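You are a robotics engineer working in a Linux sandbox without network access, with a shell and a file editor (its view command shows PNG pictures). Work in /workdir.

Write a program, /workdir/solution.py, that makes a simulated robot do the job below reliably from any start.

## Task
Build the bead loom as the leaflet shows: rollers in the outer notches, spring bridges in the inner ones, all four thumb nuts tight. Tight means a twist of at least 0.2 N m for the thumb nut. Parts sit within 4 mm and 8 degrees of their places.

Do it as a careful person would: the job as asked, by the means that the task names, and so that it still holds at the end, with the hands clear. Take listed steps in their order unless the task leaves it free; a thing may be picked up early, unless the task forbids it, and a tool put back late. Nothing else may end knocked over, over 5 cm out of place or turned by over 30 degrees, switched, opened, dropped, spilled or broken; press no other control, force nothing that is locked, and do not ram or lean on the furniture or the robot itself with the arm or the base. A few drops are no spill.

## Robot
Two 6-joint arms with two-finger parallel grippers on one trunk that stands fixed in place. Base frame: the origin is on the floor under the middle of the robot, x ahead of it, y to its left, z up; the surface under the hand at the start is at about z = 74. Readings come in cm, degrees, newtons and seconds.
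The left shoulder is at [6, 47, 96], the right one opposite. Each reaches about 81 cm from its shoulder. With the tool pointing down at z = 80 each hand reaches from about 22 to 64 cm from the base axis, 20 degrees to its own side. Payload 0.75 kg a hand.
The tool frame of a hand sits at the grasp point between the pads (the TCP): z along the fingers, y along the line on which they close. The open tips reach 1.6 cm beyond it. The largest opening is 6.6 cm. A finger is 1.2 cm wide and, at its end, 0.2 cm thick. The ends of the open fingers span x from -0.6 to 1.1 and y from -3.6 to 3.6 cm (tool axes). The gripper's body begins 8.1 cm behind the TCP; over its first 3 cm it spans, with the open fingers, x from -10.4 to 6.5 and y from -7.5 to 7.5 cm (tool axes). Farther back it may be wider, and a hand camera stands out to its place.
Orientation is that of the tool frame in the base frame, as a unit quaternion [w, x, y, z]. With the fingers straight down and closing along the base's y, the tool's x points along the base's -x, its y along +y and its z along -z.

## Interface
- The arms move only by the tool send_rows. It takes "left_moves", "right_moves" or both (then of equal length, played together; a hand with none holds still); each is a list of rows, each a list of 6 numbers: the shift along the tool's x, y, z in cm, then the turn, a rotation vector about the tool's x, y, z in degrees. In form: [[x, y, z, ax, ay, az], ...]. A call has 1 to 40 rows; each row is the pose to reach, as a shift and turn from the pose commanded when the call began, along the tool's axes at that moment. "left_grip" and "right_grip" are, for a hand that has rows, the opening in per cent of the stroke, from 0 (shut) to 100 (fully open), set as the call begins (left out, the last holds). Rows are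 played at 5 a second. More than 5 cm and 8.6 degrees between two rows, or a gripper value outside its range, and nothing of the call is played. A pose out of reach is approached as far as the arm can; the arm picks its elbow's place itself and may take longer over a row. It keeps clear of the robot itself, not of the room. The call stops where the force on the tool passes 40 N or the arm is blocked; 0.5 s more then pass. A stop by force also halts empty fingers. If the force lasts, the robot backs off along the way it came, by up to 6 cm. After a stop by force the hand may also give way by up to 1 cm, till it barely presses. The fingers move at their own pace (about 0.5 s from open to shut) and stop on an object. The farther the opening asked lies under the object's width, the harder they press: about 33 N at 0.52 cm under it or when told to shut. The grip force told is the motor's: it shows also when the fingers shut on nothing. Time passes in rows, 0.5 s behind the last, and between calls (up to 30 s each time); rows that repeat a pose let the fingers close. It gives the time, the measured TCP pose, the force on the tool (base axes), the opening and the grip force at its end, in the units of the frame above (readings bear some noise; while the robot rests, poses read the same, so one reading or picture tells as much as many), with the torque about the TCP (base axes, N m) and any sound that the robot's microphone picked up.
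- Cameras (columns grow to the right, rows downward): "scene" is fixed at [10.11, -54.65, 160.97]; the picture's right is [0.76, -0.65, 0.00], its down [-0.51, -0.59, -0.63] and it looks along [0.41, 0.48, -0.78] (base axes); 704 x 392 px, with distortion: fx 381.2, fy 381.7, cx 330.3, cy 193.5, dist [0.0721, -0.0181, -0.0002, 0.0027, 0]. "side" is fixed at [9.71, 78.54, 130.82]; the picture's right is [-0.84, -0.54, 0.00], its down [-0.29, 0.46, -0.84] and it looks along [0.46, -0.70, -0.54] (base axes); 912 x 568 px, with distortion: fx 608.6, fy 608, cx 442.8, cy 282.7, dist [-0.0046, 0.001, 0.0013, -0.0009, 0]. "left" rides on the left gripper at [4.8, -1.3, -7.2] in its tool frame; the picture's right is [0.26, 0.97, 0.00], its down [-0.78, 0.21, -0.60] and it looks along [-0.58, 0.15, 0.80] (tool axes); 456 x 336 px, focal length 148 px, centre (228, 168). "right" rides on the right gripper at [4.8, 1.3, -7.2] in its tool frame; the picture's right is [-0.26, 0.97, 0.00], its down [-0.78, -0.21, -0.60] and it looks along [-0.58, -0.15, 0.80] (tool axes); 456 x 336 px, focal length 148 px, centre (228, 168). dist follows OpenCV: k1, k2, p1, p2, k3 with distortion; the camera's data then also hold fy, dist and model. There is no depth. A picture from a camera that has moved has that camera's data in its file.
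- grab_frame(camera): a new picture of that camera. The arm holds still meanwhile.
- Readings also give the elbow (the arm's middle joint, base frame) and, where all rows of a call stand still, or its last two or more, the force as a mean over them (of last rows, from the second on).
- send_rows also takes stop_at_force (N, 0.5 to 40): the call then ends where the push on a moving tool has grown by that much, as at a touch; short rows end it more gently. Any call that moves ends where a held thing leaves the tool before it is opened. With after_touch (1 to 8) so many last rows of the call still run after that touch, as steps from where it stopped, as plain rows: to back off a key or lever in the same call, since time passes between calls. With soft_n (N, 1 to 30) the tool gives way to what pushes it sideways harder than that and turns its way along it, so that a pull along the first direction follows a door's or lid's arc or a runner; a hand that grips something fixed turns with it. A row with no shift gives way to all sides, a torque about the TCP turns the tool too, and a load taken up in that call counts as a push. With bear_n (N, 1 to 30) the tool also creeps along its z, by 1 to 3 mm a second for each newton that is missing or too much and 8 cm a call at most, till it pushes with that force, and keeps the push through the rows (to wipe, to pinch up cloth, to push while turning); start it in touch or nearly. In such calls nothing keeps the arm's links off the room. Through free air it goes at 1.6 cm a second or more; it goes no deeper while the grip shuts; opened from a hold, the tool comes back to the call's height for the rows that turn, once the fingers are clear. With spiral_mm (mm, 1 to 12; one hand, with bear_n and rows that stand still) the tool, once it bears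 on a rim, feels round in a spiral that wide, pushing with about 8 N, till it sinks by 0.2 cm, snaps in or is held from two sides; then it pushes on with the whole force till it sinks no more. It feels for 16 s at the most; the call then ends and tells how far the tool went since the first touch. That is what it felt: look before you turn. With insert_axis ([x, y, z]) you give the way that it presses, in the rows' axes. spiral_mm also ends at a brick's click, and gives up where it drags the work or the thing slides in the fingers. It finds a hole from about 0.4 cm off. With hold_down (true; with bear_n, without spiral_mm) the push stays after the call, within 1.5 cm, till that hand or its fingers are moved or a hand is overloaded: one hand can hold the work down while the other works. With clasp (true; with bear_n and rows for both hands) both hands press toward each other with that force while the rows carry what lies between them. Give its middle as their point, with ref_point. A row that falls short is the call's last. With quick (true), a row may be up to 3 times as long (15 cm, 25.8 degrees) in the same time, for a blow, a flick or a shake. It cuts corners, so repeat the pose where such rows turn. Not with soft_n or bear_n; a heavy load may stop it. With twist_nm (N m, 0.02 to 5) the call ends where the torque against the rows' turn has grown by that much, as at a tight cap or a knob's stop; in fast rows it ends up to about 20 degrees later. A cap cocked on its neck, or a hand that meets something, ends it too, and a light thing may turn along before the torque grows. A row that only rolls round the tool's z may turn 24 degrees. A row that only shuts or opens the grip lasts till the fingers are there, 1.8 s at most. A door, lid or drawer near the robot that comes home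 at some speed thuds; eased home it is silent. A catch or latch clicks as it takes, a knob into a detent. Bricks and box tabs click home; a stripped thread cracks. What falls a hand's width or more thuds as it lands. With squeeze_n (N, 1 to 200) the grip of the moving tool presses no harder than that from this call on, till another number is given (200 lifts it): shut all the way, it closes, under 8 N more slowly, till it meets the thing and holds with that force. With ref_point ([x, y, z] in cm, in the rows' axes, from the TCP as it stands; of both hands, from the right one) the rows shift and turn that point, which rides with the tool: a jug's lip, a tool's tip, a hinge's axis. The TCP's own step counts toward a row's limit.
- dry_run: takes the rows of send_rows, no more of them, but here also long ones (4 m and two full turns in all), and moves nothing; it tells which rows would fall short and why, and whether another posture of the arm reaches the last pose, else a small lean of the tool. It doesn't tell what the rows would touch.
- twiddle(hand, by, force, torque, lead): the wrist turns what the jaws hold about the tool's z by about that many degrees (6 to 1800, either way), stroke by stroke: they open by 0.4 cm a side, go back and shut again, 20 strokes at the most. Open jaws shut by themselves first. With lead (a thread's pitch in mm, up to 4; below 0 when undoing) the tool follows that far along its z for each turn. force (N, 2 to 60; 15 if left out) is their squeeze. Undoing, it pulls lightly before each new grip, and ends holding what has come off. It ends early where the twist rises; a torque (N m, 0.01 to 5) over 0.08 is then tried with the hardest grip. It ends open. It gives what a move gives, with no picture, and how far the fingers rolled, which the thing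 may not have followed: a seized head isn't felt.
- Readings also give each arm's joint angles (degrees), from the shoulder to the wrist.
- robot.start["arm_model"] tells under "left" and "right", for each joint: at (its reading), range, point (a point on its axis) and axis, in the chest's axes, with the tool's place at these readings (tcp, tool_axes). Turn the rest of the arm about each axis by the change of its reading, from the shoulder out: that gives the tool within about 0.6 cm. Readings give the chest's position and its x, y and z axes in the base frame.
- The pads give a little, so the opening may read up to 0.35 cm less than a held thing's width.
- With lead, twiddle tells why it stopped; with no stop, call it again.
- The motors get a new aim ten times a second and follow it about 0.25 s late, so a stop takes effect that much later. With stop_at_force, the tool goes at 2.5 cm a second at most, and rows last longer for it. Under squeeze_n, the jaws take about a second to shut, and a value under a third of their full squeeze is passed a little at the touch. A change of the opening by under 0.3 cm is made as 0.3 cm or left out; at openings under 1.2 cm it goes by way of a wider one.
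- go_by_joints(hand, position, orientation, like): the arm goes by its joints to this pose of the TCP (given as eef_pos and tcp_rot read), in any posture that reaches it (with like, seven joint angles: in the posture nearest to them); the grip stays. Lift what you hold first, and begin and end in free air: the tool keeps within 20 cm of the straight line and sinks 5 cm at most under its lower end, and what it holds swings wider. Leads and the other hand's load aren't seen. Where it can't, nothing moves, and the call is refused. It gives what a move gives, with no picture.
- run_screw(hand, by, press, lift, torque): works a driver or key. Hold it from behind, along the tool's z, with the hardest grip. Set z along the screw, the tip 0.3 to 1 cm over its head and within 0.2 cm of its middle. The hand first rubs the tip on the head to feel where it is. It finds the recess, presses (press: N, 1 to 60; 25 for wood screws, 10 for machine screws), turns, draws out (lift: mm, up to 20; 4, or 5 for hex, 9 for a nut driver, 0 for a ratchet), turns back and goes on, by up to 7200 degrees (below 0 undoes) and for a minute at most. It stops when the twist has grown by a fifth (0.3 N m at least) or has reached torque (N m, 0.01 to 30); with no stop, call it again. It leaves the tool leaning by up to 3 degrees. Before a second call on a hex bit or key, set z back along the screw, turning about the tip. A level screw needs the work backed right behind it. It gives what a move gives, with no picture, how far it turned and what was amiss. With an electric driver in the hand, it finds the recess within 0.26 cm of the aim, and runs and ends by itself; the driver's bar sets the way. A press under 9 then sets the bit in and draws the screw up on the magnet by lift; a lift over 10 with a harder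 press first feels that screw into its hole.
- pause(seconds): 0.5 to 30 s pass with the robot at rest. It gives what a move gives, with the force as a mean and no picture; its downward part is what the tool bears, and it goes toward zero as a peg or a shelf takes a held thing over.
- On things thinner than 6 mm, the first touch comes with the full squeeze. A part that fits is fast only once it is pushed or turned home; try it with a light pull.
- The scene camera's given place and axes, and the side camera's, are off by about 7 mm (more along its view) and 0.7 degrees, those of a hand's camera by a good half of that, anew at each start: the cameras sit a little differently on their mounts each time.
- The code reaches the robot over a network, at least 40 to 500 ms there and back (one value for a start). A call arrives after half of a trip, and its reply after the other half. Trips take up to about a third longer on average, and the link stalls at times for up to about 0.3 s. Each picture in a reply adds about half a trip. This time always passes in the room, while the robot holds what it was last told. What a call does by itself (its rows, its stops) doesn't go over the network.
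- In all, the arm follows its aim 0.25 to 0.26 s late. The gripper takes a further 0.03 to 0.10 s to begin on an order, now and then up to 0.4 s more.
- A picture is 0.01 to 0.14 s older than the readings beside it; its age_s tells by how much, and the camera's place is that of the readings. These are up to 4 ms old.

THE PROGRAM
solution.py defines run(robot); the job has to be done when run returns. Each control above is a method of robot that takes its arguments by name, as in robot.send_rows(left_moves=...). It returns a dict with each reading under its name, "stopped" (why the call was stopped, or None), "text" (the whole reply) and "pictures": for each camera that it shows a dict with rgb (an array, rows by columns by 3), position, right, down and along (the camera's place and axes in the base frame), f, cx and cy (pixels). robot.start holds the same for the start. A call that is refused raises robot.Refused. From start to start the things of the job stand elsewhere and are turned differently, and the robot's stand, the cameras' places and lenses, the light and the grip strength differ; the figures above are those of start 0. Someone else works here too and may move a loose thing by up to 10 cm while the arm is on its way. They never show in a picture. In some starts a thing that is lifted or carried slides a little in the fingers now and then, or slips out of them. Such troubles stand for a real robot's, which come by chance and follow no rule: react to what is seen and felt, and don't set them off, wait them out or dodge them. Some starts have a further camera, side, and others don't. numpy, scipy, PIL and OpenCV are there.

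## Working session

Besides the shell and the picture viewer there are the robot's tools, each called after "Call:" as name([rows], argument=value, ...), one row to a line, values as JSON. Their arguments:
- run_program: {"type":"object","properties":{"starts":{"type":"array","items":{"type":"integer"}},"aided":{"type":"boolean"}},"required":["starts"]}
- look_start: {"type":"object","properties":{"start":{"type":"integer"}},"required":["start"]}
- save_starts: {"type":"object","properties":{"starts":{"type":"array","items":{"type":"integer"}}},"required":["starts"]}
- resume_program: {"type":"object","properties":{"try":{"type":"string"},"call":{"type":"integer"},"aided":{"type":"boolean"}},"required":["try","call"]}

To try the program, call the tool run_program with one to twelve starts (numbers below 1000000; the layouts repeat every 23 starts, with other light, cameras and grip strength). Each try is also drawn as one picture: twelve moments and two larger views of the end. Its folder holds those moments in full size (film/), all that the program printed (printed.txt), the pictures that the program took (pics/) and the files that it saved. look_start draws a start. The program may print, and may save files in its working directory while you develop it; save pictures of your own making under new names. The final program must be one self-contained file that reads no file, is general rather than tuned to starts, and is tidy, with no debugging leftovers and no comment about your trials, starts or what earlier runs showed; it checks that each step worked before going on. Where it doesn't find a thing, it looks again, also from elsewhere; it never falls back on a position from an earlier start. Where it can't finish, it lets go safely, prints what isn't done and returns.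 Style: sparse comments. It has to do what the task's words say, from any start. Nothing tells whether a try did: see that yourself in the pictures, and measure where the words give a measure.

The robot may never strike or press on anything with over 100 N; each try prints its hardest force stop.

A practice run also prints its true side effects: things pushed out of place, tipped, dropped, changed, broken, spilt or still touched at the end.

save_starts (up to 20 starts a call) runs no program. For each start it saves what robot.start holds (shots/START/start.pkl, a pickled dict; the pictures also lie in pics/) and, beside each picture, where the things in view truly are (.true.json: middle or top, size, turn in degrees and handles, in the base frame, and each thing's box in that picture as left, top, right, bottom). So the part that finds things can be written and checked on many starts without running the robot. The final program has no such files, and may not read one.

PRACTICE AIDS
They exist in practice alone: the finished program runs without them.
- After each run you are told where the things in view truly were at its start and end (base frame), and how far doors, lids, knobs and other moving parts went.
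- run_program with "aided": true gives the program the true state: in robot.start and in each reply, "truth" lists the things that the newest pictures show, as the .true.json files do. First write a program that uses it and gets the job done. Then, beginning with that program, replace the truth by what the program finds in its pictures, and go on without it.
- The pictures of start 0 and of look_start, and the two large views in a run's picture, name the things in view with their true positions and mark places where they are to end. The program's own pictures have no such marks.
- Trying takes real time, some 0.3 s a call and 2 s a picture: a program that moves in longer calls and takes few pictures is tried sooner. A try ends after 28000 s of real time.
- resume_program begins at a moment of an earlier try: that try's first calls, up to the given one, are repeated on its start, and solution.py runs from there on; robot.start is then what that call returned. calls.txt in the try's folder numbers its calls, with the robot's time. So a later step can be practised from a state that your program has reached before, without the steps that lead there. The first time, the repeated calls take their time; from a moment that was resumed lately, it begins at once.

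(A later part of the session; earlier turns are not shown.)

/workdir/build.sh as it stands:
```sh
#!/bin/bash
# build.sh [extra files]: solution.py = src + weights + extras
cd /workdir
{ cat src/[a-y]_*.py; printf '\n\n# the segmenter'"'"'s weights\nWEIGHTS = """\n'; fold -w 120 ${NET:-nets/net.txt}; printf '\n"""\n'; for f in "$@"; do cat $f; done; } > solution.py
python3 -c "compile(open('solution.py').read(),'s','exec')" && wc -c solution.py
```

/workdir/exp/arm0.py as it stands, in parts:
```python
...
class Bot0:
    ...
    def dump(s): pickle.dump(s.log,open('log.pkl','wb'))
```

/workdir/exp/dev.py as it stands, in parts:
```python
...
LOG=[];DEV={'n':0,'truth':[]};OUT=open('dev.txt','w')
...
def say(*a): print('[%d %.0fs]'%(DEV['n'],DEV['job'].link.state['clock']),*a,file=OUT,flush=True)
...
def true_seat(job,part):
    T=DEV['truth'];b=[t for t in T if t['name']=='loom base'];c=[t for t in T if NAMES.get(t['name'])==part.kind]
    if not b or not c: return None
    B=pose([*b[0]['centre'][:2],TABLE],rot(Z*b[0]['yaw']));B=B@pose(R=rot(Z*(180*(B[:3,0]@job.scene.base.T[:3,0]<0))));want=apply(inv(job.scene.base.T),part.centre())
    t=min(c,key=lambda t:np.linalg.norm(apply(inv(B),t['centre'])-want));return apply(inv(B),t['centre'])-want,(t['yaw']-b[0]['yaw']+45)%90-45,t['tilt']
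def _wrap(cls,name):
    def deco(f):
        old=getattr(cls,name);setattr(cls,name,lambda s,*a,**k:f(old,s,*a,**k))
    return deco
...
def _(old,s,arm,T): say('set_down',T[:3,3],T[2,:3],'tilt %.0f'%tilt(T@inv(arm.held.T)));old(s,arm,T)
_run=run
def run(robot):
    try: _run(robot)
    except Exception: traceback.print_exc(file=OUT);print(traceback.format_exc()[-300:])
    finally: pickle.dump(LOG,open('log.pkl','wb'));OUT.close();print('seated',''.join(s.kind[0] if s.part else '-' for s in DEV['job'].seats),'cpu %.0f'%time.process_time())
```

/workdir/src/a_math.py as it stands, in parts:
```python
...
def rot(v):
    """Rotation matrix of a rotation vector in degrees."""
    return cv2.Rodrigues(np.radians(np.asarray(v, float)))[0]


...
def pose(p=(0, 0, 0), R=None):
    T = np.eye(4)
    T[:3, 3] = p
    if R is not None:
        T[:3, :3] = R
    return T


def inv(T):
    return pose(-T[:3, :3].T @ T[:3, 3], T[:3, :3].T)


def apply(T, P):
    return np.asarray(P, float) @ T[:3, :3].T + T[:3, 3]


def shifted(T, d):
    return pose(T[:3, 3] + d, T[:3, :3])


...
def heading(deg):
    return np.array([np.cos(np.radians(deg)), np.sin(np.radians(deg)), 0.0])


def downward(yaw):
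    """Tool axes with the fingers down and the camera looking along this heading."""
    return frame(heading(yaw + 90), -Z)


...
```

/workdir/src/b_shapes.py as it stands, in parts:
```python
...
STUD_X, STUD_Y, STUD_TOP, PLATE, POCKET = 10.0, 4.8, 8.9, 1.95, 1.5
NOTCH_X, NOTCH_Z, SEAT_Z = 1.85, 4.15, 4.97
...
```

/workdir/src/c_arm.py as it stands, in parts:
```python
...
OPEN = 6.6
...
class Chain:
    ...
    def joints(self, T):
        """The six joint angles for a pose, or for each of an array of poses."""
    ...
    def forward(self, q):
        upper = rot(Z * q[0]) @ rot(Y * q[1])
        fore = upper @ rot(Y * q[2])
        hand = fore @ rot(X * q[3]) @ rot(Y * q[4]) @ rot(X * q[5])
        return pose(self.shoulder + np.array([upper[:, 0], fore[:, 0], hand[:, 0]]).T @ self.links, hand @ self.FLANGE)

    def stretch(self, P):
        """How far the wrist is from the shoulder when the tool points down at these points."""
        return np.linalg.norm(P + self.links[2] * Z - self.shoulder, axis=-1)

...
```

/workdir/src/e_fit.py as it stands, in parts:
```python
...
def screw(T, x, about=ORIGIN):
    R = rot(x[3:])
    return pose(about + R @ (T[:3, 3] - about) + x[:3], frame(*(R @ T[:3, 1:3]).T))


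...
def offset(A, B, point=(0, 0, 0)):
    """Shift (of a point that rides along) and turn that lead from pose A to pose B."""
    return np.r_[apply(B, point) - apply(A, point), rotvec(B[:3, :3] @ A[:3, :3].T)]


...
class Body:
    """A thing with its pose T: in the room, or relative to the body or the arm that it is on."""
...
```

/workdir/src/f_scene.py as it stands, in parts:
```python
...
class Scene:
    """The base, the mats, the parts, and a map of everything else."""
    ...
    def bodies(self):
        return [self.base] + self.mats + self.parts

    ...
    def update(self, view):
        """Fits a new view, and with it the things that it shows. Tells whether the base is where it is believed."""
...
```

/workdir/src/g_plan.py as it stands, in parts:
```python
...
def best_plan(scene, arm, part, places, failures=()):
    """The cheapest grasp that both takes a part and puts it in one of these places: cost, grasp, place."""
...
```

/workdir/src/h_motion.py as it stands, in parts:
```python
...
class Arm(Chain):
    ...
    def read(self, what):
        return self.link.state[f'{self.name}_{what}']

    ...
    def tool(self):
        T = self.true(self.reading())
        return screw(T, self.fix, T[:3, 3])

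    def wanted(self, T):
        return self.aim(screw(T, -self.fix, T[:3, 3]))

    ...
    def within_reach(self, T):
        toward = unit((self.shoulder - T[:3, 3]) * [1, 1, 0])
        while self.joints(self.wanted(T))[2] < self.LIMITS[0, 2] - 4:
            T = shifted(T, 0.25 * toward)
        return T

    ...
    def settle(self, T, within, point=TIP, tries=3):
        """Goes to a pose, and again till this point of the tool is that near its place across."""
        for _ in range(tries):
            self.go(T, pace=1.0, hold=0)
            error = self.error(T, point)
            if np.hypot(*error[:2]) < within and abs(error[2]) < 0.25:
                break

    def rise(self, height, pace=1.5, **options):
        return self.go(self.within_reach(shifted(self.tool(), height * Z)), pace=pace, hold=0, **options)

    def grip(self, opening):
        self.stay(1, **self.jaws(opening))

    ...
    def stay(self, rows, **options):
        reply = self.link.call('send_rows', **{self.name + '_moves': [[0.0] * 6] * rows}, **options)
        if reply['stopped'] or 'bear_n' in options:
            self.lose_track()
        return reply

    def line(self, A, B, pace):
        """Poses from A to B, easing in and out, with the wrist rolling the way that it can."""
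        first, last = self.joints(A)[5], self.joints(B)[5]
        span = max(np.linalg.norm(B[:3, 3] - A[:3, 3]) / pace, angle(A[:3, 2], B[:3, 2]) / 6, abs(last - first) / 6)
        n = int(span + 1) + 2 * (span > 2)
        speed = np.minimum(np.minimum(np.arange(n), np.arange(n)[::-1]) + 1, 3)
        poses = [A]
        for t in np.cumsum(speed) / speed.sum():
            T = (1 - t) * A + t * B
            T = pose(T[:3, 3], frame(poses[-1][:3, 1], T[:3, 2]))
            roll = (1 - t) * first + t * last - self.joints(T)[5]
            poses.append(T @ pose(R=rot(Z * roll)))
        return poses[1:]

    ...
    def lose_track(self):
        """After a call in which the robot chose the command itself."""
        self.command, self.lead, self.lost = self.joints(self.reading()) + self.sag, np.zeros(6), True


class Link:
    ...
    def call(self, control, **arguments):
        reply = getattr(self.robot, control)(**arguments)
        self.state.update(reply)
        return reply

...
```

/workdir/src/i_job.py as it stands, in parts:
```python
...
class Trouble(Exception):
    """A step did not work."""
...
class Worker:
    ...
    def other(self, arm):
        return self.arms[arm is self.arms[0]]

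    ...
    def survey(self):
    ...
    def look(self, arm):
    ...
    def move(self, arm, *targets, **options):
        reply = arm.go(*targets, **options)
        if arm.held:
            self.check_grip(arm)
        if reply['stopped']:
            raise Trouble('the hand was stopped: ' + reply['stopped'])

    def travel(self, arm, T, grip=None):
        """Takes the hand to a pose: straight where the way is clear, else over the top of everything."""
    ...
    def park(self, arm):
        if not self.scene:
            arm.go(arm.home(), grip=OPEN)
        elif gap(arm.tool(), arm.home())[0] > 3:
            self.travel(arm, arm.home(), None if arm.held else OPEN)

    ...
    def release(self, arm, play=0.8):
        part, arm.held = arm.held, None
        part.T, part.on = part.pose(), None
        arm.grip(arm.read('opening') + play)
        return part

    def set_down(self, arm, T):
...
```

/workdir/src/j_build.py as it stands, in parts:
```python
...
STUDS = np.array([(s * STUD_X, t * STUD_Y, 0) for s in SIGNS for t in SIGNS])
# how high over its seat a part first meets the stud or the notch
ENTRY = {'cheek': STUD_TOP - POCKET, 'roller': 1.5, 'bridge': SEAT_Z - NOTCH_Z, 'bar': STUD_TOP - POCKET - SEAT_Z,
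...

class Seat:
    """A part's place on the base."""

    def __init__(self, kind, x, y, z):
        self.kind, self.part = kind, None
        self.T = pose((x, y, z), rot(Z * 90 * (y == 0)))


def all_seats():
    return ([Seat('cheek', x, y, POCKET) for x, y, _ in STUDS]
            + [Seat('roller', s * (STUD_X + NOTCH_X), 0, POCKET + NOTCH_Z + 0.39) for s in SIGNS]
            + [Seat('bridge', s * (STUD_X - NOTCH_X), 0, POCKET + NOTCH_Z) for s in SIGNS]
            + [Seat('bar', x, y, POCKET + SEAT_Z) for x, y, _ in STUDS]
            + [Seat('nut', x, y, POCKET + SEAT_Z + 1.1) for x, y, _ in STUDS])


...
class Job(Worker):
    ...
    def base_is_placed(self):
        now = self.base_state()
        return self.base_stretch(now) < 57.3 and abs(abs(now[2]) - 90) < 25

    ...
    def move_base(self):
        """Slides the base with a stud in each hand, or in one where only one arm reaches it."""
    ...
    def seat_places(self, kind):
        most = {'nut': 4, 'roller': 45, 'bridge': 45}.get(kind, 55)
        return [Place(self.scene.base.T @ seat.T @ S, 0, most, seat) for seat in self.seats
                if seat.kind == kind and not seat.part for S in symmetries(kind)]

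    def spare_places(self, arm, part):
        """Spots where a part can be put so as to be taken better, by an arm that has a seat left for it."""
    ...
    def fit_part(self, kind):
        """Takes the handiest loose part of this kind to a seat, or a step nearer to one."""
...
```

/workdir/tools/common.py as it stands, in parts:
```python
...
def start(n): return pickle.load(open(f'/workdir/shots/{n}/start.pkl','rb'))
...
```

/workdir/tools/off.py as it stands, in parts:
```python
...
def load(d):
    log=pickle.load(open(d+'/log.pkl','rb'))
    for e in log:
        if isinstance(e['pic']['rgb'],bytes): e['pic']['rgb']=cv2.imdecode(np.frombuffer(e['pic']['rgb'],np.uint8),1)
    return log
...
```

View /workdir/view/lab.png

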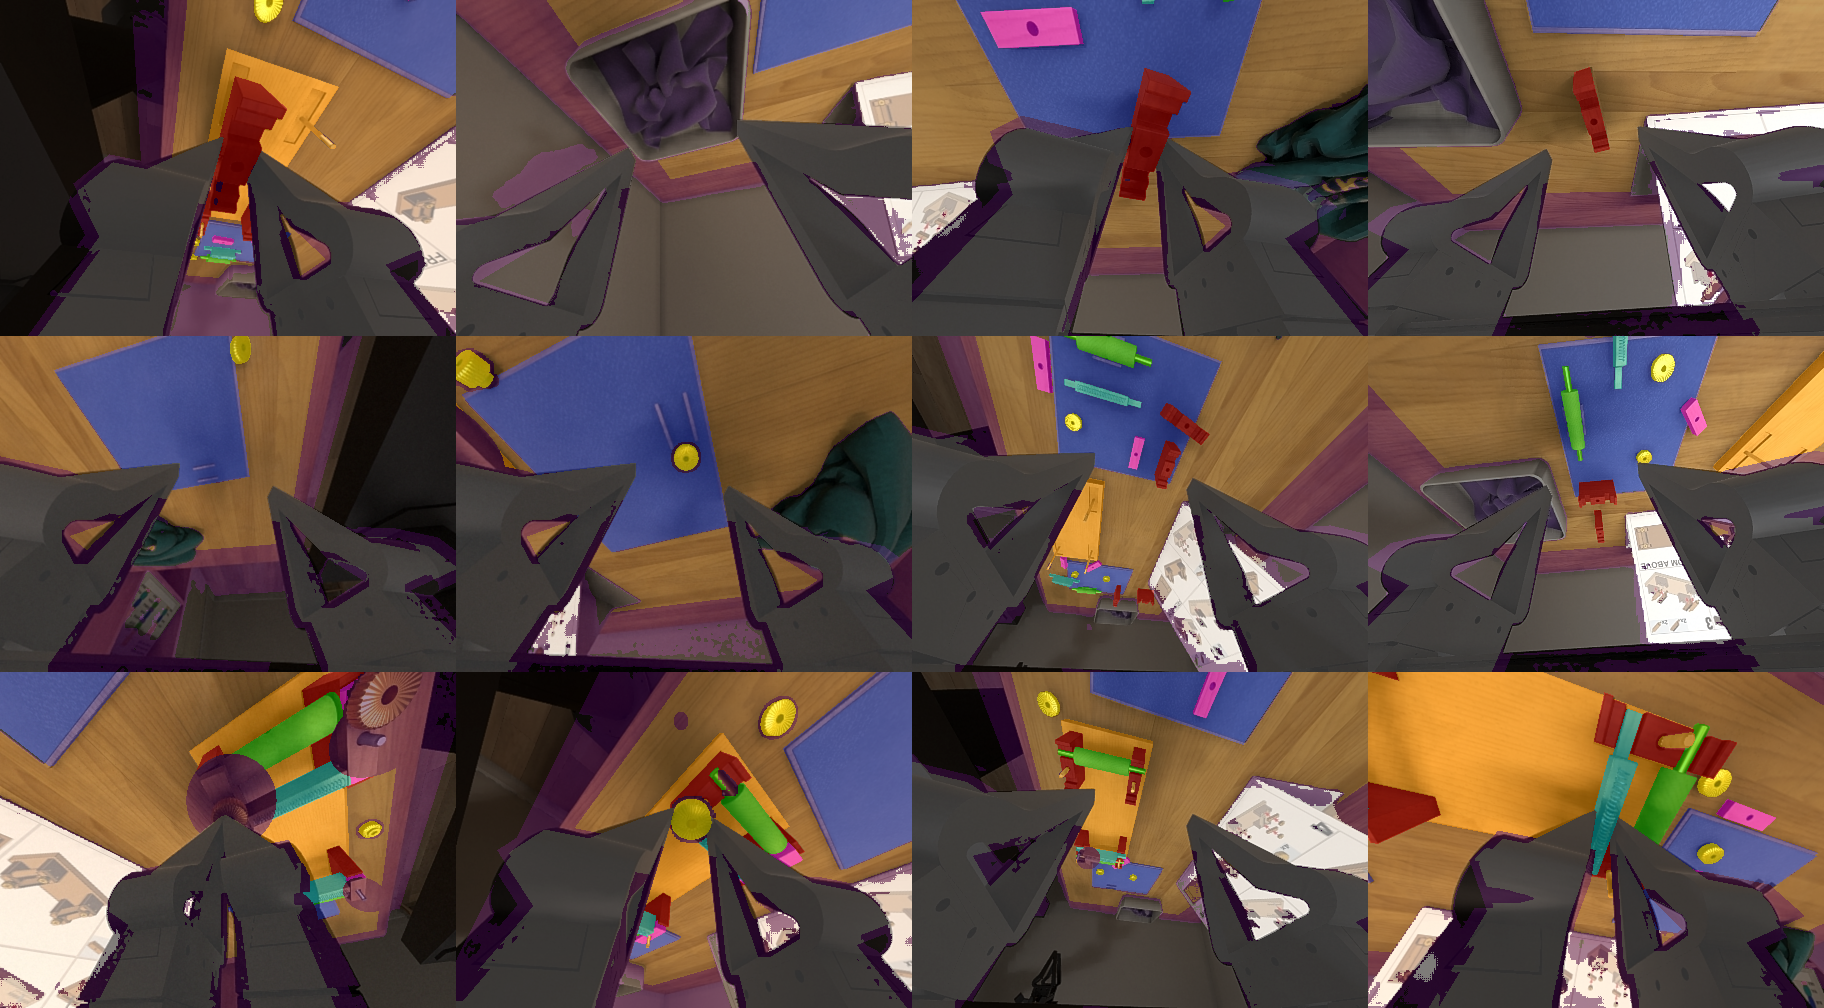

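```bash
cd /workdir/tools && (VAL=006_start20 PASTE=.3 nohup python3 train.py 12000 1.2e-3 ../nets/n2.pkl ../nets/n1.pkl > ../nets/n2.log 2>&1 &) ; sleep 20; cat ../nets/n2.log; sed -n 92,136p ../runs/012_start21/dev.txt | cut -c1-220; sed -n 76,81p ../runs/012_start1/dev.txt | cut -c1-220;  sed -n 79,85p ../runs/012_start4/dev.txt | cut -c1-220
```

```text
20 2s loss 0.502 [0.84 0.97 0.95 0.9  0.92 0.89 0.71 0.78 0.77 0.88 0.94]
[303 489s]   > send_rows {'bear_n': 6, 'spiral_mm': 4} | the left tool went since the first touch: [0.07, 0.27, -0.88] / stopped in row 2 (left hand): it sank and bears again, or is held from two sides; the commanded pos
[303 489s]     spiral [ 0.13 -0.01  1.62] F [-2.3, 2.1, 4.5] M [-0.15, -0.04, -0.03]
[304 489s]   held [ 0.02 -0.01 -0.02 -0.1   0.74 -0.12] support [58. 66.] open 1.74
[304 489s]     seen [ 0.09 -0.    1.64] F [-2.3, 2.1, 4.5] M [-0.15, -0.04, -0.03]
[305 491s]     down [-0.09 -0.15  1.01] F [-8.2, 11.1, 17.1] M [-0.07, 0.17, -0.04]
[306 495s]     wiggled [-0.11 -0.13  1.  ] F [1.4, -1.2, 10.1] M [0.2, 0.17, -0.03]
[307 495s]   held [ 0.2  -0.01 -0.62 -0.06  5.41  0.02] support [44. 65.] open 1.74
[307 495s]     seen [-0.33 -0.11  1.6 ] F [1.4, -1.2, 10.1] M [0.2, 0.17, -0.03]
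[311 499s] SEATED bar [ 0.03  0.    0.32 -1.78 -1.01  1.11] [56. 85.] truth (array([-0.03,  0.05,  1.45]), 1.0, 12)
[314 508s] inspect bar [47.27 18.17 75.35] up [-0.01 -0.    1.  ] moved [0.05 0.52] fix [-0.06 -0.18 -0.08  0.06  0.01 -0.01]
[314 508s] take left bar tilt 0 cost 0.0 w 1.8 q [-35. -34.  67.  -0.  56.  53.]
[320 516s]   held [ 0.   -0.    0.08 -0.61  0.12 -0.15] support [71. 87.] open 1.74
[323 521s]   held [-0.01  0.01  0.02 -0.32  0.37  0.03] support [39. 53.] open 1.74
[327 525s]     above [-0.06 -0.05  2.98] F [0.8, -0.1, 1.1] M [-0.12, -0.07, 0.01]
[328 527s]     first [ 0.01 -0.01  2.04] F [0.8, -0.4, 2.0] M [0.13, 0.06, -0.01]
[329 530s]     down [ 0.01 -0.08  0.09] F [1.2, 0.7, 6.9] M [0.23, 0.05, 0.01]
[330 530s]   held [ 0.06  0.02  0.29 -0.59  4.76  0.09] support [47. 55.] open 1.74
[330 530s]     seen [ 0.12 -0.1  -0.18] F [1.2, 0.7, 6.9] M [0.23, 0.05, 0.01]
[334 534s] SEATED bar [-0.07  0.    0.01 -0.81 -0.29  0.26] [65. 86.] truth (array([-0.07,  0.15,  0.15]), 0.0, 0)
[337 543s] inspect bar [ 41.09 -29.61  75.33] up [-0.   -0.01  1.  ] moved [0.07 0.86] fix [-0.08  0.18 -0.05  0.07  0.01  0.17]
[337 543s] take right bar tilt 1 cost 0.0 w 1.8 q [ 27. -50. 100.  -1.  40. -63.]
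[344 550s]   held [-0.07 -0.01  0.03  0.46 -0.07  0.62] support [61. 79.] open 1.74
[348 557s]   held [-0.01 -0.01  0.05 -0.28 -0.52 -0.03] support [44. 59.] open 1.74
[351 560s]     above [-0.01 -0.01  2.88] F [2.2, 2.2, 0.4] M [-0.06, 0.1, -0.03]
[352 561s]     first [-0.06  0.07  2.02] F [1.4, 0.8, 2.4] M [-0.14, 0.01, 0.03]
[353 564s]     down [ 0.04 -0.12  1.05] F [-4.1, -5.5, 21.4] M [-0.17, 0.34, 0.02]
[354 567s]     wiggled [ 0.1  -0.15  0.98] F [-4.8, -5.0, 16.9] M [-0.23, 0.18, 0.03]
[355 567s]   held [ 0.1   0.03 -0.35  0.52 -7.18 -0.12] support [37. 56.] open 1.74
[355 567s]     seen [ 0.01 -0.06  1.3 ] F [-4.8, -5.0, 16.9] M [-0.23, 0.18, 0.03]
[359 571s] SEATED bar [ 0.04 -0.02  0.13 -0.19 -0.58  1.12] [49. 84.] truth (array([-0.04, -0.05,  1.45]), -1.0, 12)
[361 574s] inspect bar [ 46.56 -29.56  75.34] up [ 0.   -0.02  1.  ] moved [0.02 1.26] fix [-0.12  0.17 -0.03 -0.02  0.04  0.15]
[361 574s] take right bar tilt 1 cost 0.0 w 1.8 q [ 24. -44.  87.  -0.  45. -66.]
[367 582s]   held [-0.    0.    0.01  0.68  0.34  0.3 ] support [58. 70.] open 1.74
[370 587s]    base True [0.53 0.11] support 202 252
[370 587s]   held [-0.03 -0.04  0.08  0.64 -1.02 -0.54] support [46. 70.] open 1.74
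[374 591s]     above [-0.04  0.06  2.89] F [1.1, 0.5, -2.7] M [-0.01, 0.0, 0.0]
[375 593s]     first [ 0.05 -0.13  2.36] F [-1.2, -1.6, 10.8] M [-0.16, 0.18, -0.04]
[376 597s]   > send_rows {'bear_n': 6, 'spiral_mm': 4} | the right tool went since the first touch: [-0.04, -0.08, -2.32] / stopped in row 2 (right hand): it sank and bears again, or is held from two sides; the commanded
[376 597s]     spiral [-0.02 -0.1   0.03] F [-1.4, -1.2, 6.3] M [0.18, -0.04, 0.0]
[377 597s]   held [-0.05  0.01  0.03 -0.05 -2.69  0.2 ] support [54. 66.] open 1.74
[377 597s]     seen [ 0.04 -0.1  -0.01] F [-1.4, -1.2, 6.3] M [0.18, -0.04, 0.0]
[378 598s]     down [ 0.01 -0.1  -0.01] F [-4.3, -5.6, 9.9] M [0.13, -0.12, -0.03]
[379 598s]   held [ 0.11  0.02 -0.1   0.58  1.2   0.77] support [47. 64.] open 1.74
[379 598s]     seen [-0.07 -0.06  0.09] F [-4.3, -5.6, 9.9] M [0.13, -0.12, -0.03]
[383 602s] SEATED bar [ 0.01  0.   -0.01  1.81 -0.86 -0.41] [76. 84.] truth (array([-0.07, -0.05,  0.15]), 0.0, 0)
[267 467s]     first [-0.1  -0.12  0.68] F [-0.9, 1.3, 10.3] M [0.17, 0.23, -0.03]
[268 469s]     down [-0.15 -0.22  0.67] F [-2.3, 3.3, 19.3] M [0.17, 0.25, -0.04]
[269 472s]     wiggled [-0.31 -0.28  0.65] F [4.0, -3.8, 4.2] M [0.07, 0.16, 0.0]
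[270 472s]   held [-0.12  0.   -0.09 -0.03 -1.2  -0.22] support [ 87. 133.] open 1.08
[270 472s]     seen [-0.23 -0.44  0.77] F [4.0, -3.8, 4.2] M [0.07, 0.16, 0.0]
[274 478s] SEATED bridge [-0.06  0.07  0.12 -3.14  0.43 -0.79] [ 60. 202.] truth (array([ 1.  , -0.22, -0.26]), 1.0, 90)
[314 563s]     above [0.01 0.05 1.14] F [4.9, 5.1, -1.5] M [-0.04, 0.07, -0.03]
[315 565s]     first [-0.01  0.04  0.41] F [1.1, 0.0, 2.7] M [-0.09, 0.08, -0.03]
[316 566s]     down [-0.04  0.1   0.35] F [-1.5, -1.6, 9.0] M [-0.16, 0.2, 0.02]
[317 570s]     wiggled [0.   0.26 0.34] F [3.5, 3.6, 1.7] M [-0.12, 0.0, -0.05]
[318 570s]   held [ 0.08 -0.02  0.15 -0.15  1.88  0.17] support [ 96. 138.] open 1.1
[318 570s]     seen [0.02 0.16 0.16] F [3.5, 3.6, 1.7] M [-0.12, 0.0, -0.05]
[322 576s] SEATED bridge [ 0.16  0.   -0.12 -1.33  0.8   1.16] [130. 194.] truth (array([0.1 , 0.31, 0.64]), 1.0, 9)
```

```bash
cd /workdir && python3 - <<'E'
p='src/j_build.py';s=open(p).read()
a=s.index("# how high over its seat");b=s.index("class Seat")
s=s[:a]+'''BAR_Z = POCKET + SEAT_Z
NUT_Z = BAR_Z + 1.1
# The heights over its seat at which a part may catch on its way down, each with the turn that takes it past.
HURDLES = {'cheek': [(STUD_TOP - POCKET, 0), (PLATE - POCKET, 0)], 'roller': [(1.45, 0), (0.5, 0)],
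           'bridge': [(SEAT_Z - NOTCH_Z, 0)], 'bar': [(STUD_TOP - BAR_Z, 0), (1.6, 6), (0.67, -3)],
           'nut': [(STUD_TOP - NUT_Z, 0)]}
THREAD = 0.63


'''+s[b:]
s=s.replace("""        self.kind, self.part = kind, None
        self.T = pose((x, y, z), rot(Z * 90 * (y == 0)))""","""        self.kind, self.part, self.tight = kind, None, False
        self.T = pose((x, y, z), rot(Z * 90 * (y == 0)))""")
s=s.replace("x, y, POCKET + SEAT_Z) for","x, y, BAR_Z) for").replace("x, y, POCKET + SEAT_Z + 1.1) for","x, y, NUT_Z) for")
s=s.replace("most = {'nut': 4, 'roller': 45, 'bridge': 45}.get(kind, 55)","most = 45 if kind in ('roller', 'bridge') else 55")
open(p,'w').write(s)
p='src/h_motion.py';s=open(p).read()
s=s.replace('''    def line(self, A, B, pace):''','''    def roll(self, by, step, sink=0.0, **options):
        """Turns the tool about its own axis in rows of this many degrees, sinking along it."""
        n = int(abs(by) / step) + 1
        rows = [[0, 0, float(sink * t), 0, 0, float(by * t)] for t in np.arange(1, n + 1) / n]
        reply = self.link.call('send_rows', **{self.name + '_moves': rows}, **options)
        self.command = self.joints(self.forward(self.command) @ pose(sink * Z, rot(Z * by)))
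        if reply['stopped']:
            self.lose_track()
        return reply

    def line(self, A, B, pace):''')
open(p,'w').write(s)
E
cat > src/k_seat.py <<'E'

    # ---- seating a part

    def misfit(self, part, local):
        """Shift and turn of a part from a place on the base, in the base's axes."""
        return offset(local, inv(self.scene.base.T) @ part.pose(), part.shape.middle)

    def insert(self, arm, seat, local):
        """Lowers the held part into its seat, hurdle by hurdle; where it catches, it backs up and tries anew."""
        part, kind = arm.held, seat.kind
        hurdles, rest = HURDLES[kind], THREAD * (kind == 'nut')
        middle, (sx, sy, _) = apply(local, part.shape.middle), np.sign(seat.T[:3, 3])
        foot = apply(inv(local), seat.T[:3, 3])

        def at(height, turn=0, shift=0 * Z):
            return self.scene.base.T @ screw(local, np.r_[shift + height * Z, -sx * sy * turn * Z], middle) @ inv(part.T)

        def height():
            return self.misfit(part, local)[2]

        def hover(over, turn, shift):
            self.look(arm)
            arm.settle(at(over, turn, shift), 0.07, apply(part.T, foot), 4)

        def pass_hurdle(level, turn, attempt):
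            entry = level == hurdles[0][0]
            shift = 0.08 * sy * Y * (turn != 0) + 0.12 * heading(130 * attempt) * (attempt > 1)
            if entry or attempt:
                self.move(arm, at(level + 0.45, turn, shift), pace=0.5)
                hover(level + 0.35, turn, shift)
            else:
                self.move(arm, at(level + 0.3, turn, shift), pace=1.0, free=False, hold=0)
            goal = max(level - 0.5, -0.1)
            self.move(arm, at(goal, turn, shift), pace=0.25, free=False)
            if height() > level - 0.27 and entry and sy:
                arm.stay(2, bear_n=6, spiral_mm=4, insert_axis=(-arm.tool()[2, :3]).tolist())
                self.look(arm)
            elif height() > level - 0.27:
                self.move(arm, *[at(goal, turn + t, r * heading(a)) for a, r, t in WIGGLE], at(goal, turn), free=False)
            return height() < level - 0.27

        self.travel(arm, arm.within_reach(at(hurdles[0][0] + 1.6)))
        self.look(arm)
        for _ in range(3):
            for level, turn in hurdles:
                if not any(pass_hurdle(level, turn, attempt) for attempt in range(5)):
                    raise Trouble(f'the {kind} does not go into its seat')
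            self.move(arm, at(rest - 0.15), pace=0.25, free=False)
            self.look(arm)
            error = self.misfit(part, local)
            if error[2] < rest + 0.25 and (np.hypot(*error[3:5]) < 4 or kind in ('roller', 'nut')):
                break
            self.move(arm, shifted(arm.tool(), 0.5 * Z), pace=0.5)
            hurdles = [h for h in hurdles if h[0] < 2] or hurdles
        else:
            raise Trouble(f'the {kind} does not sit down')
        self.release(arm)
        part.on, part.T, seat.part = self.scene.base, shifted(local, rest * Z), part
        arm.rise(3)
        self.travel(arm, arm.within_reach(shifted(arm.tool(), 2 * Z)), OPEN)
        self.check_seat(seat, self.look(arm))

    def check_seat(self, seat, view):
        pass
E
python3 - <<'E'
p='/workdir/src/j_build.py';s=open(p).read()
s=s.replace("THREAD = 0.63\n","""THREAD = 0.63
# heading and length of a shift, and a turn
WIGGLE = [(0, 0, 3), (0, 0, -3), (90, 0.2, 2), (0, 0.25, -2), (270, 0.2, 2), (180, 0.25, -2), (90, 0.1, 0)]
""")
open(p,'w').write(s)
p='/workdir/exp/dev.py';s=open(p).read()
s=s.replace("_run=run\n",'''@_wrap(Job,'misfit')
def _(old,s,part,local):
    e=old(s,part,local);arm=part.on
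    if isinstance(arm,Chain) and DEV.get('mf')!=DEV['n']: DEV['mf']=DEV['n'];say('    misfit',e,'F',arm.read('wrist_force'))
    return e
@_wrap(Job,'check_seat')
def _(old,s,seat,v):
    say('SEATED',seat.kind,seat.T[:2,3],'truth',true_seat(s,seat.part));return old(s,seat,v)
CHECK={}
def checkpoint(J):
    S=J.scene;B=S.bodies()
    CHECK[DEV['n']]=dict(bodies=[(b.kind,b.T,b.on is S.base) for b in B],seats=[(B.index(s.part) if s.part else None,s.tight) for s in J.seats],front=S.front,corner=S.corner,
        field=zlib.compress(np.clip(S.field*4,-120,120).round().astype(np.int8).tobytes()),shape=S.field.shape,arms=[{k:getattr(a,k) for k in('slack','mount','sag','fix','command','lead','lost')} for a in J.arms])
    CHECK[DEV['n']]=pickle.dumps((CHECK[DEV['n']],{k:v for k,v in J.link.state.items() if k in('arm_model','chest position')}));say('checkpoint')
for _n in('fit_part','tighten','move_base'):
    if hasattr(Job,_n):
        @_wrap(Job,_n)
        def _(old,s,*a):
            if not any(x.held for x in s.arms): checkpoint(s)
            return old(s,*a)
def restore(J):
    c,_=pickle.loads(base64.b85decode(RESUME[1]));DEV['n']=RESUME[0];S=J.scene=Scene.__new__(Scene);B=[Body(k,T) for k,T,_ in c['bodies']];S.base,S.mats,S.parts,S.views=B[0],B[1:3],B[3:],[]
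    for b,(_,_,on) in zip(B,c['bodies']): b.on=S.base if on else None
    for s,(i,t) in zip(J.seats,c['seats']): s.part,s.tight=i and B[i],t
    S.front,S.corner,S.field=c['front'],c['corner'],np.frombuffer(zlib.decompress(c['field']),np.int8).reshape(c['shape'])/4
    for a,d in zip(J.arms,c['arms']): vars(a).update(d)
@_wrap(Job,'__init__')
def _(old,s,robot):
    if 'RESUME' in globals():
        for k,v in pickle.loads(base64.b85decode(RESUME[1]))[1].items(): robot.start.setdefault(k,v)
    old(s,robot)
    if 'RESUME' in globals(): restore(s)
_run=run
''')
s=s.replace("finally: pickle.dump(LOG,open('log.pkl','wb'));","finally: pickle.dump(LOG,open('log.pkl','wb'));pickle.dump(CHECK,open('check.pkl','wb'));")
open(p,'w').write(s)
E
cat > tools/resume.py <<'E'
"""resume.py run n : writes exp/resume.py"""
import pickle,sys,base64
c=pickle.load(open('/workdir/runs/'+sys.argv[1]+'/check.pkl','rb'));n=int(sys.argv[2])
open('/workdir/exp/resume.py','w').write('\nRESUME=(%d,%r)\n'%(n,base64.b85encode(c[n]).decode()))
E
cat > exp/e3.py <<'E'


def tighten(self, seat):
    stud = lambda z: apply(self.scene.base.T, seat.T[:3, 3] * [1, 1, 0] + z * Z)
    arm = min(self.arms, key=lambda a: a.stretch(stud(10)))
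    def over(z, roll):
        T = pose(stud(z + 1.6), downward(0))
        T = T @ pose(R=rot(Z * (roll - arm.joints(arm.wanted(T))[5])))
        return T @ pose([-0.08, 0, 0])
    def pr(tag, v=None):
        t=[(t['centre'],t['yaw'],t['tilt']) for t in DEV['truth'] if t['name'] in('thumb nut','loom base') and (t['name']=='loom base' or np.linalg.norm(t['centre']-stud(8.6))<2)]
        say('  ',tag,'nut in tool',apply(inv(arm.tool()),stud(8.4)),'q6 %.1f cmd %.1f'%(arm.read('joint angles')[-1],arm.command[5]),'o',arm.read('opening'),'F',arm.read('wrist_force'),'M',arm.read('wrist_torque'),t if v else '')
    self.park(self.other(arm))
    self.travel(arm, over(11, -150), 3.8)
    for k in range(14):
        v=self.look(arm)
        arm.settle(over(8.4 + 1.4*(k==0), -150), 0.12, 1.6*Z)
        if k==0: arm.settle(over(8.4, -150), 0.12, 1.6*Z)
        pr('start',v)
        arm.grip(0)
        r = arm.roll(300, 12, 0.1, twist_nm=0.15)
        v=self.look(arm);pr('rolled',v)
        if r['stopped']:
            for i in range(10):
                arm.roll(3,3);arm.stay(2);v=self.look(arm);pr('more',v)
                if abs(arm.read('wrist_torque')[2])>.45: break
            arm.grip(3.6);v=self.look(arm);pr('open',v)
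            break
        arm.grip(3.6)
        arm.roll(-300, 24)
    seat.tight=True
    arm.rise(4)
Job.tighten=tighten
def run(robot):
    J=Job(robot)
    if not J.scene: J.survey()
    for i in range(3):
        if J.base_is_placed(): break
        J.move_base()
    troubles=0
    while troubles<4:
        todo=[s for s in J.seats if not s.part]
        loose=[s for s in J.seats if s.kind=='nut' and s.part and not s.tight]
        if sum(s.tight for s in J.seats)==2: break
        try:
            if loose: J.tighten(loose[0])
            else: J.fit_part(todo[0].kind)
        except Trouble as t:
            say('TROUBLE',t);troubles+=1
            for arm in J.arms:
                if arm.held:
                    c,g,p=best_plan(J.scene,arm,arm.held,J.spare_places(arm,arm.held));J.set_down(arm,p.T)
            J.survey()
    for arm in J.arms: J.park(arm)
E
cat nets/n2.log
```

```text
20 2s loss 0.502 [0.84 0.97 0.95 0.9  0.92 0.89 0.71 0.78 0.77 0.88 0.94]
1000 103s loss 0.580 [0.85 0.95 0.94 0.9  0.89 0.84 0.65 0.75 0.75 0.87 0.94]
2000 211s loss 0.569 [0.79 0.96 0.95 0.86 0.9  0.83 0.65 0.73 0.72 0.84 0.92]
```

```bash
cd /workdir && ./build.sh exp/e3.py exp/dev.py
```

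```text
188527 solution.py
```

Call:
run_program(starts=[1,21,5,15], aided=true)

```text
start 1: the program ran to its end; ended at 1120 s after 655 calls; force stops 0; side effects: none; picture: runs/013_start1/film.png
truly, at the start (base frame, cm): loom base middle [48.4, 4.8, 78.4], turned -161.0 degrees; warp roller middle [42.4, 60.1, 75.1], turned -115.0 degrees; spring bridge middle [44.5, 40.0, 76.3], turned -90.0 degrees; loom cheek middle [57.0, 32.3, 77.5], turned -90.0 degrees; clamp bar middle [52.8, 34.4, 75.3], turned -68.0 degrees; loom cheek middle [56.9, 44.7, 77.5], turned -45.0 degrees; clamp bar middle [44.7, 32.9, 75.3], turned -117.0 degrees; warp roller middle [47.4, -33.4, 75.1], turned 101.0 degrees; spring bridge middle [44.5, -23.0, 76.3], turned -90.0 degrees; loom cheek middle [57.0, -15.3, 77.5], turned -90.0 degrees; clamp bar middle [51.7, -17.1, 75.3], turned 73.0 degrees; loom cheek middle [57.0, -25.7, 77.5], turned -90.0 degrees; clamp bar middle [45.6, -10.5, 75.3], turned -7.0 degrees; thumb nut middle [28.7, 25.7, 74.7], turned 138.0 degrees; thumb nut middle [38.0, 32.7, 75.5], turned -124.0 degrees; thumb nut middle [35.6, -22.6, 74.8], turned 95.0 degrees
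truly, at the end (base frame, cm): loom base middle [33.2, 5.7, 78.4], turned -99.0 degrees; warp roller middle [34.9, 17.4, 80.0], turned -100.0 degrees; spring bridge middle [34.5, 13.7, 81.1], turned -99.0 degrees; loom cheek middle [30.1, 16.3, 78.2], turned -99.0 degrees; clamp bar middle [26.8, -3.4, 81.0], turned -100.0 degrees; loom cheek middle [26.8, -3.4, 78.2], turned -99.0 degrees; clamp bar middle [39.5, 14.8, 81.0], turned 81.0 degrees; warp roller middle [31.4, -5.9, 80.0], turned 81.0 degrees; spring bridge middle [31.8, -2.3, 81.1], turned -99.0 degrees; loom cheek middle [39.6, 14.8, 78.2], turned -99.0 degrees; clamp bar middle [36.3, -4.9, 81.0], turned 81.0 degrees; loom cheek middle [36.3, -4.9, 78.2], turned -99.0 degrees; clamp bar middle [34.9, 5.0, 76.5], turned 1.0 degrees; thumb nut middle [28.7, 25.7, 74.7], turned 138.0 degrees; thumb nut middle [38.0, 32.7, 75.5], turned -124.0 degrees; thumb nut middle [35.6, -22.6, 74.8], turned 95.0 degrees
seated ccccrrbbbbb----- cpu 94

start 21: the program ran to its end; ended at 787 s after 472 calls; force stops 0; side effects: none; picture: runs/013_start21/film.png
truly, at the start (base frame, cm): loom base middle [43.8, -5.9, 78.4], turned 62.0 degrees; warp roller middle [34.0, 28.8, 75.9], turned 87.0 degrees; spring bridge middle [40.6, 25.2, 76.3], turned -88.0 degrees; loom cheek middle [53.3, 17.9, 77.5], turned -88.0 degrees; clamp bar middle [47.6, 17.7, 75.3], turned -88.0 degrees; loom cheek middle [52.9, 32.2, 77.5], turned -54.0 degrees; clamp bar middle [40.4, 20.4, 75.3], turned -11.0 degrees; warp roller middle [39.5, -43.0, 75.9], turned -90.0 degrees; spring bridge middle [39.5, -38.0, 76.3], turned -90.0 degrees; loom cheek middle [52.0, -30.3, 77.5], turned -90.0 degrees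; clamp bar middle [46.3, -30.3, 75.3], turned -90.0 degrees; loom cheek middle [61.6, -43.0, 76.7], turned -133.0 degrees; clamp bar middle [40.8, -30.3, 75.3], turned -90.0 degrees; thumb nut middle [32.4, 15.5, 75.2], turned 150.0 degrees; thumb nut middle [43.6, 30.1, 75.5], turned 122.0 degrees; thumb nut middle [34.6, -25.7, 75.5], turned -141.0 degrees
truly, at the end (base frame, cm): loom base middle [36.2, -3.4, 78.4], turned 88.0 degrees; warp roller middle [36.6, 8.4, 80.0], turned 88.0 degrees; spring bridge middle [34.0, 42.1, 75.5], turned -121.0 degrees; loom cheek middle [41.4, 6.4, 78.2], turned -92.0 degrees; clamp bar middle [47.6, 17.7, 75.3], turned -88.0 degrees; loom cheek middle [31.8, 6.7, 78.2], turned -92.0 degrees; clamp bar middle [40.4, 20.4, 75.3], turned -11.0 degrees; warp roller middle [35.9, -15.1, 80.0], turned -92.0 degrees; spring bridge middle [36.3, -11.6, 81.6], turned -91.0 degrees; loom cheek middle [31.1, -13.2, 78.2], turned -92.0 degrees; clamp bar middle [46.2, -30.1, 75.3], turned -90.0 degrees; loom cheek middle [40.8, -13.5, 78.2], turned 88.0 degrees; clamp bar middle [40.7, -30.1, 75.3], turned -90.0 degrees; thumb nut middle [32.4, 15.5, 75.2], turned 150.0 degrees; thumb nut middle [43.6, 30.1, 75.5], turned 122.0 degrees; thumb nut middle [34.5, -25.4, 75.5], turned -142.0 degrees
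seated ccccrrb--------- cpu 84

start 5: the program ran to its end; ended at 752 s after 380 calls; force stops 0; side effects: none; picture: runs/013_start5/film.png
truly, at the start (base frame, cm): loom base middle [43.5, -2.1, 78.4], turned 164.0 degrees; warp roller middle [45.0, 36.1, 75.9], turned -89.0 degrees; spring bridge middle [45.1, 31.1, 76.3], turned -89.0 degrees; loom cheek middle [57.8, 23.7, 77.5], turned -89.0 degrees; clamp bar middle [52.1, 23.6, 75.3], turned -89.0 degrees; loom cheek middle [70.1, 35.6, 76.7], turned -57.0 degrees; clamp bar middle [43.5, 23.1, 75.3], turned -108.0 degrees; warp roller middle [44.5, -38.0, 75.9], turned -90.0 degrees; spring bridge middle [44.5, -33.0, 76.3], turned -90.0 degrees; loom cheek middle [58.5, -31.5, 77.5], turned 171.0 degrees; clamp bar middle [55.5, -36.6, 75.3], turned 164.0 degrees; loom cheek middle [66.9, -38.3, 76.7], turned 137.0 degrees; clamp bar middle [49.0, -22.4, 75.3], turned 12.0 degrees; thumb nut middle [59.1, 15.7, 74.7], turned 58.0 degrees; thumb nut middle [35.7, 25.4, 74.7], turned -115.0 degrees; thumb nut middle [36.7, -19.1, 74.9], turned -159.0 degrees
truly, at the end (base frame, cm): loom base middle [35.3, -15.1, 78.4], turned 89.0 degrees; warp roller middle [65.6, 27.8, 75.1], turned -85.0 degrees; spring bridge middle [65.6, 24.3, 74.6], turned 101.0 degrees; loom cheek middle [30.7, -5.1, 78.2], turned -91.0 degrees; clamp bar middle [56.5, 13.7, 74.9], turned -91.0 degrees; loom cheek middle [40.3, -5.3, 78.2], turned -91.0 degrees; clamp bar middle [45.5, 22.2, 74.5], turned -133.0 degrees; warp roller middle [35.0, -27.0, 80.0], turned -91.0 degrees; spring bridge middle [46.1, -42.1, 76.3], turned -74.0 degrees; loom cheek middle [30.2, -25.0, 78.2], turned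 -91.0 degrees; clamp bar middle [57.7, -42.5, 75.3], turned -180.0 degrees; loom cheek middle [39.8, -25.2, 78.2], turned 89.0 degrees; clamp bar middle [47.5, -30.7, 75.3], turned 27.0 degrees; thumb nut middle [59.1, 15.7, 74.7], turned 58.0 degrees; thumb nut middle [35.6, 25.4, 74.7], turned -115.0 degrees; thumb nut middle [34.2, -30.9, 74.8], turned 163.0 degrees
~~~~~^^^^^^^^^^^^^^^^^^^^^^^^^^^^^^^^^^^^^^^^^^^^^^^^^^^^^^^
  File "solution.py", line 1209, in move
    self.check_grip(arm)
    ~~~~~~~~~~~~~~~^^^^^
  File "solution.py", line 1204, in check_grip
    raise Trouble(f'the {part.kind} has slipped out')
<run_path>.Trouble: the roller has slipped out

seated cccc-r---------- cpu 63

start 15: the program ran to its end; ended at 760 s after 464 calls; force stops 0; side effects: none; picture: runs/013_start15/film.png
truly, at the start (base frame, cm): loom base middle [44.4, -4.1, 78.4], turned -175.0 degrees; warp roller middle [47.0, 43.6, 75.1], turned 94.0 degrees; spring bridge middle [44.5, 30.0, 76.3], turned -90.0 degrees; loom cheek middle [57.9, 24.2, 77.5], turned -144.0 degrees; clamp bar middle [49.4, 24.3, 75.3], turned -96.0 degrees; loom cheek middle [57.2, 36.0, 77.5], turned -62.0 degrees; clamp bar middle [45.8, 22.3, 75.3], turned -90.0 degrees; warp roller middle [44.5, -38.0, 75.9], turned -90.0 degrees; spring bridge middle [44.5, -33.0, 76.3], turned -90.0 degrees; loom cheek middle [57.0, -22.6, 77.5], turned -145.0 degrees; clamp bar middle [51.3, -25.3, 75.3], turned -90.0 degrees; loom cheek middle [66.5, -35.8, 76.7], turned 142.0 degrees; clamp bar middle [45.8, -25.3, 75.3], turned -90.0 degrees; thumb nut middle [51.3, 16.1, 74.9], turned -107.0 degrees; thumb nut middle [35.7, 25.1, 75.0], turned -40.0 degrees; thumb nut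 middle [40.3, -20.5, 75.5], turned 6.0 degrees
truly, at the end (base frame, cm): loom base middle [38.6, -0.1, 78.4], turned -92.0 degrees; warp roller middle [39.1, 11.7, 80.0], turned 88.0 degrees; spring bridge middle [35.6, 45.7, 75.5], turned -89.0 degrees; loom cheek middle [43.8, 9.7, 78.2], turned 88.0 degrees; clamp bar middle [49.4, 24.3, 75.3], turned -97.0 degrees; loom cheek middle [34.2, 10.1, 78.2], turned -93.0 degrees; clamp bar middle [45.8, 22.3, 75.3], turned -90.0 degrees; warp roller middle [38.2, -12.0, 80.0], turned -92.0 degrees; spring bridge middle [44.3, -30.6, 75.4], turned 107.0 degrees; loom cheek middle [33.4, -9.9, 78.2], turned -92.0 degrees; clamp bar middle [51.1, -25.2, 75.3], turned -90.0 degrees; loom cheek middle [43.0, -10.3, 78.2], turned 88.0 degrees; clamp bar middle [45.6, -25.3, 75.3], turned -90.0 degrees; thumb nut middle [51.3, 16.1, 74.9], turned -107.0 degrees; thumb nut middle [35.7, 25.1, 75.0], turned -39.0 degrees; thumb nut middle [40.1, -19.8, 75.1], turned 3.0 degrees
seated ccccrr---------- cpu 84
```

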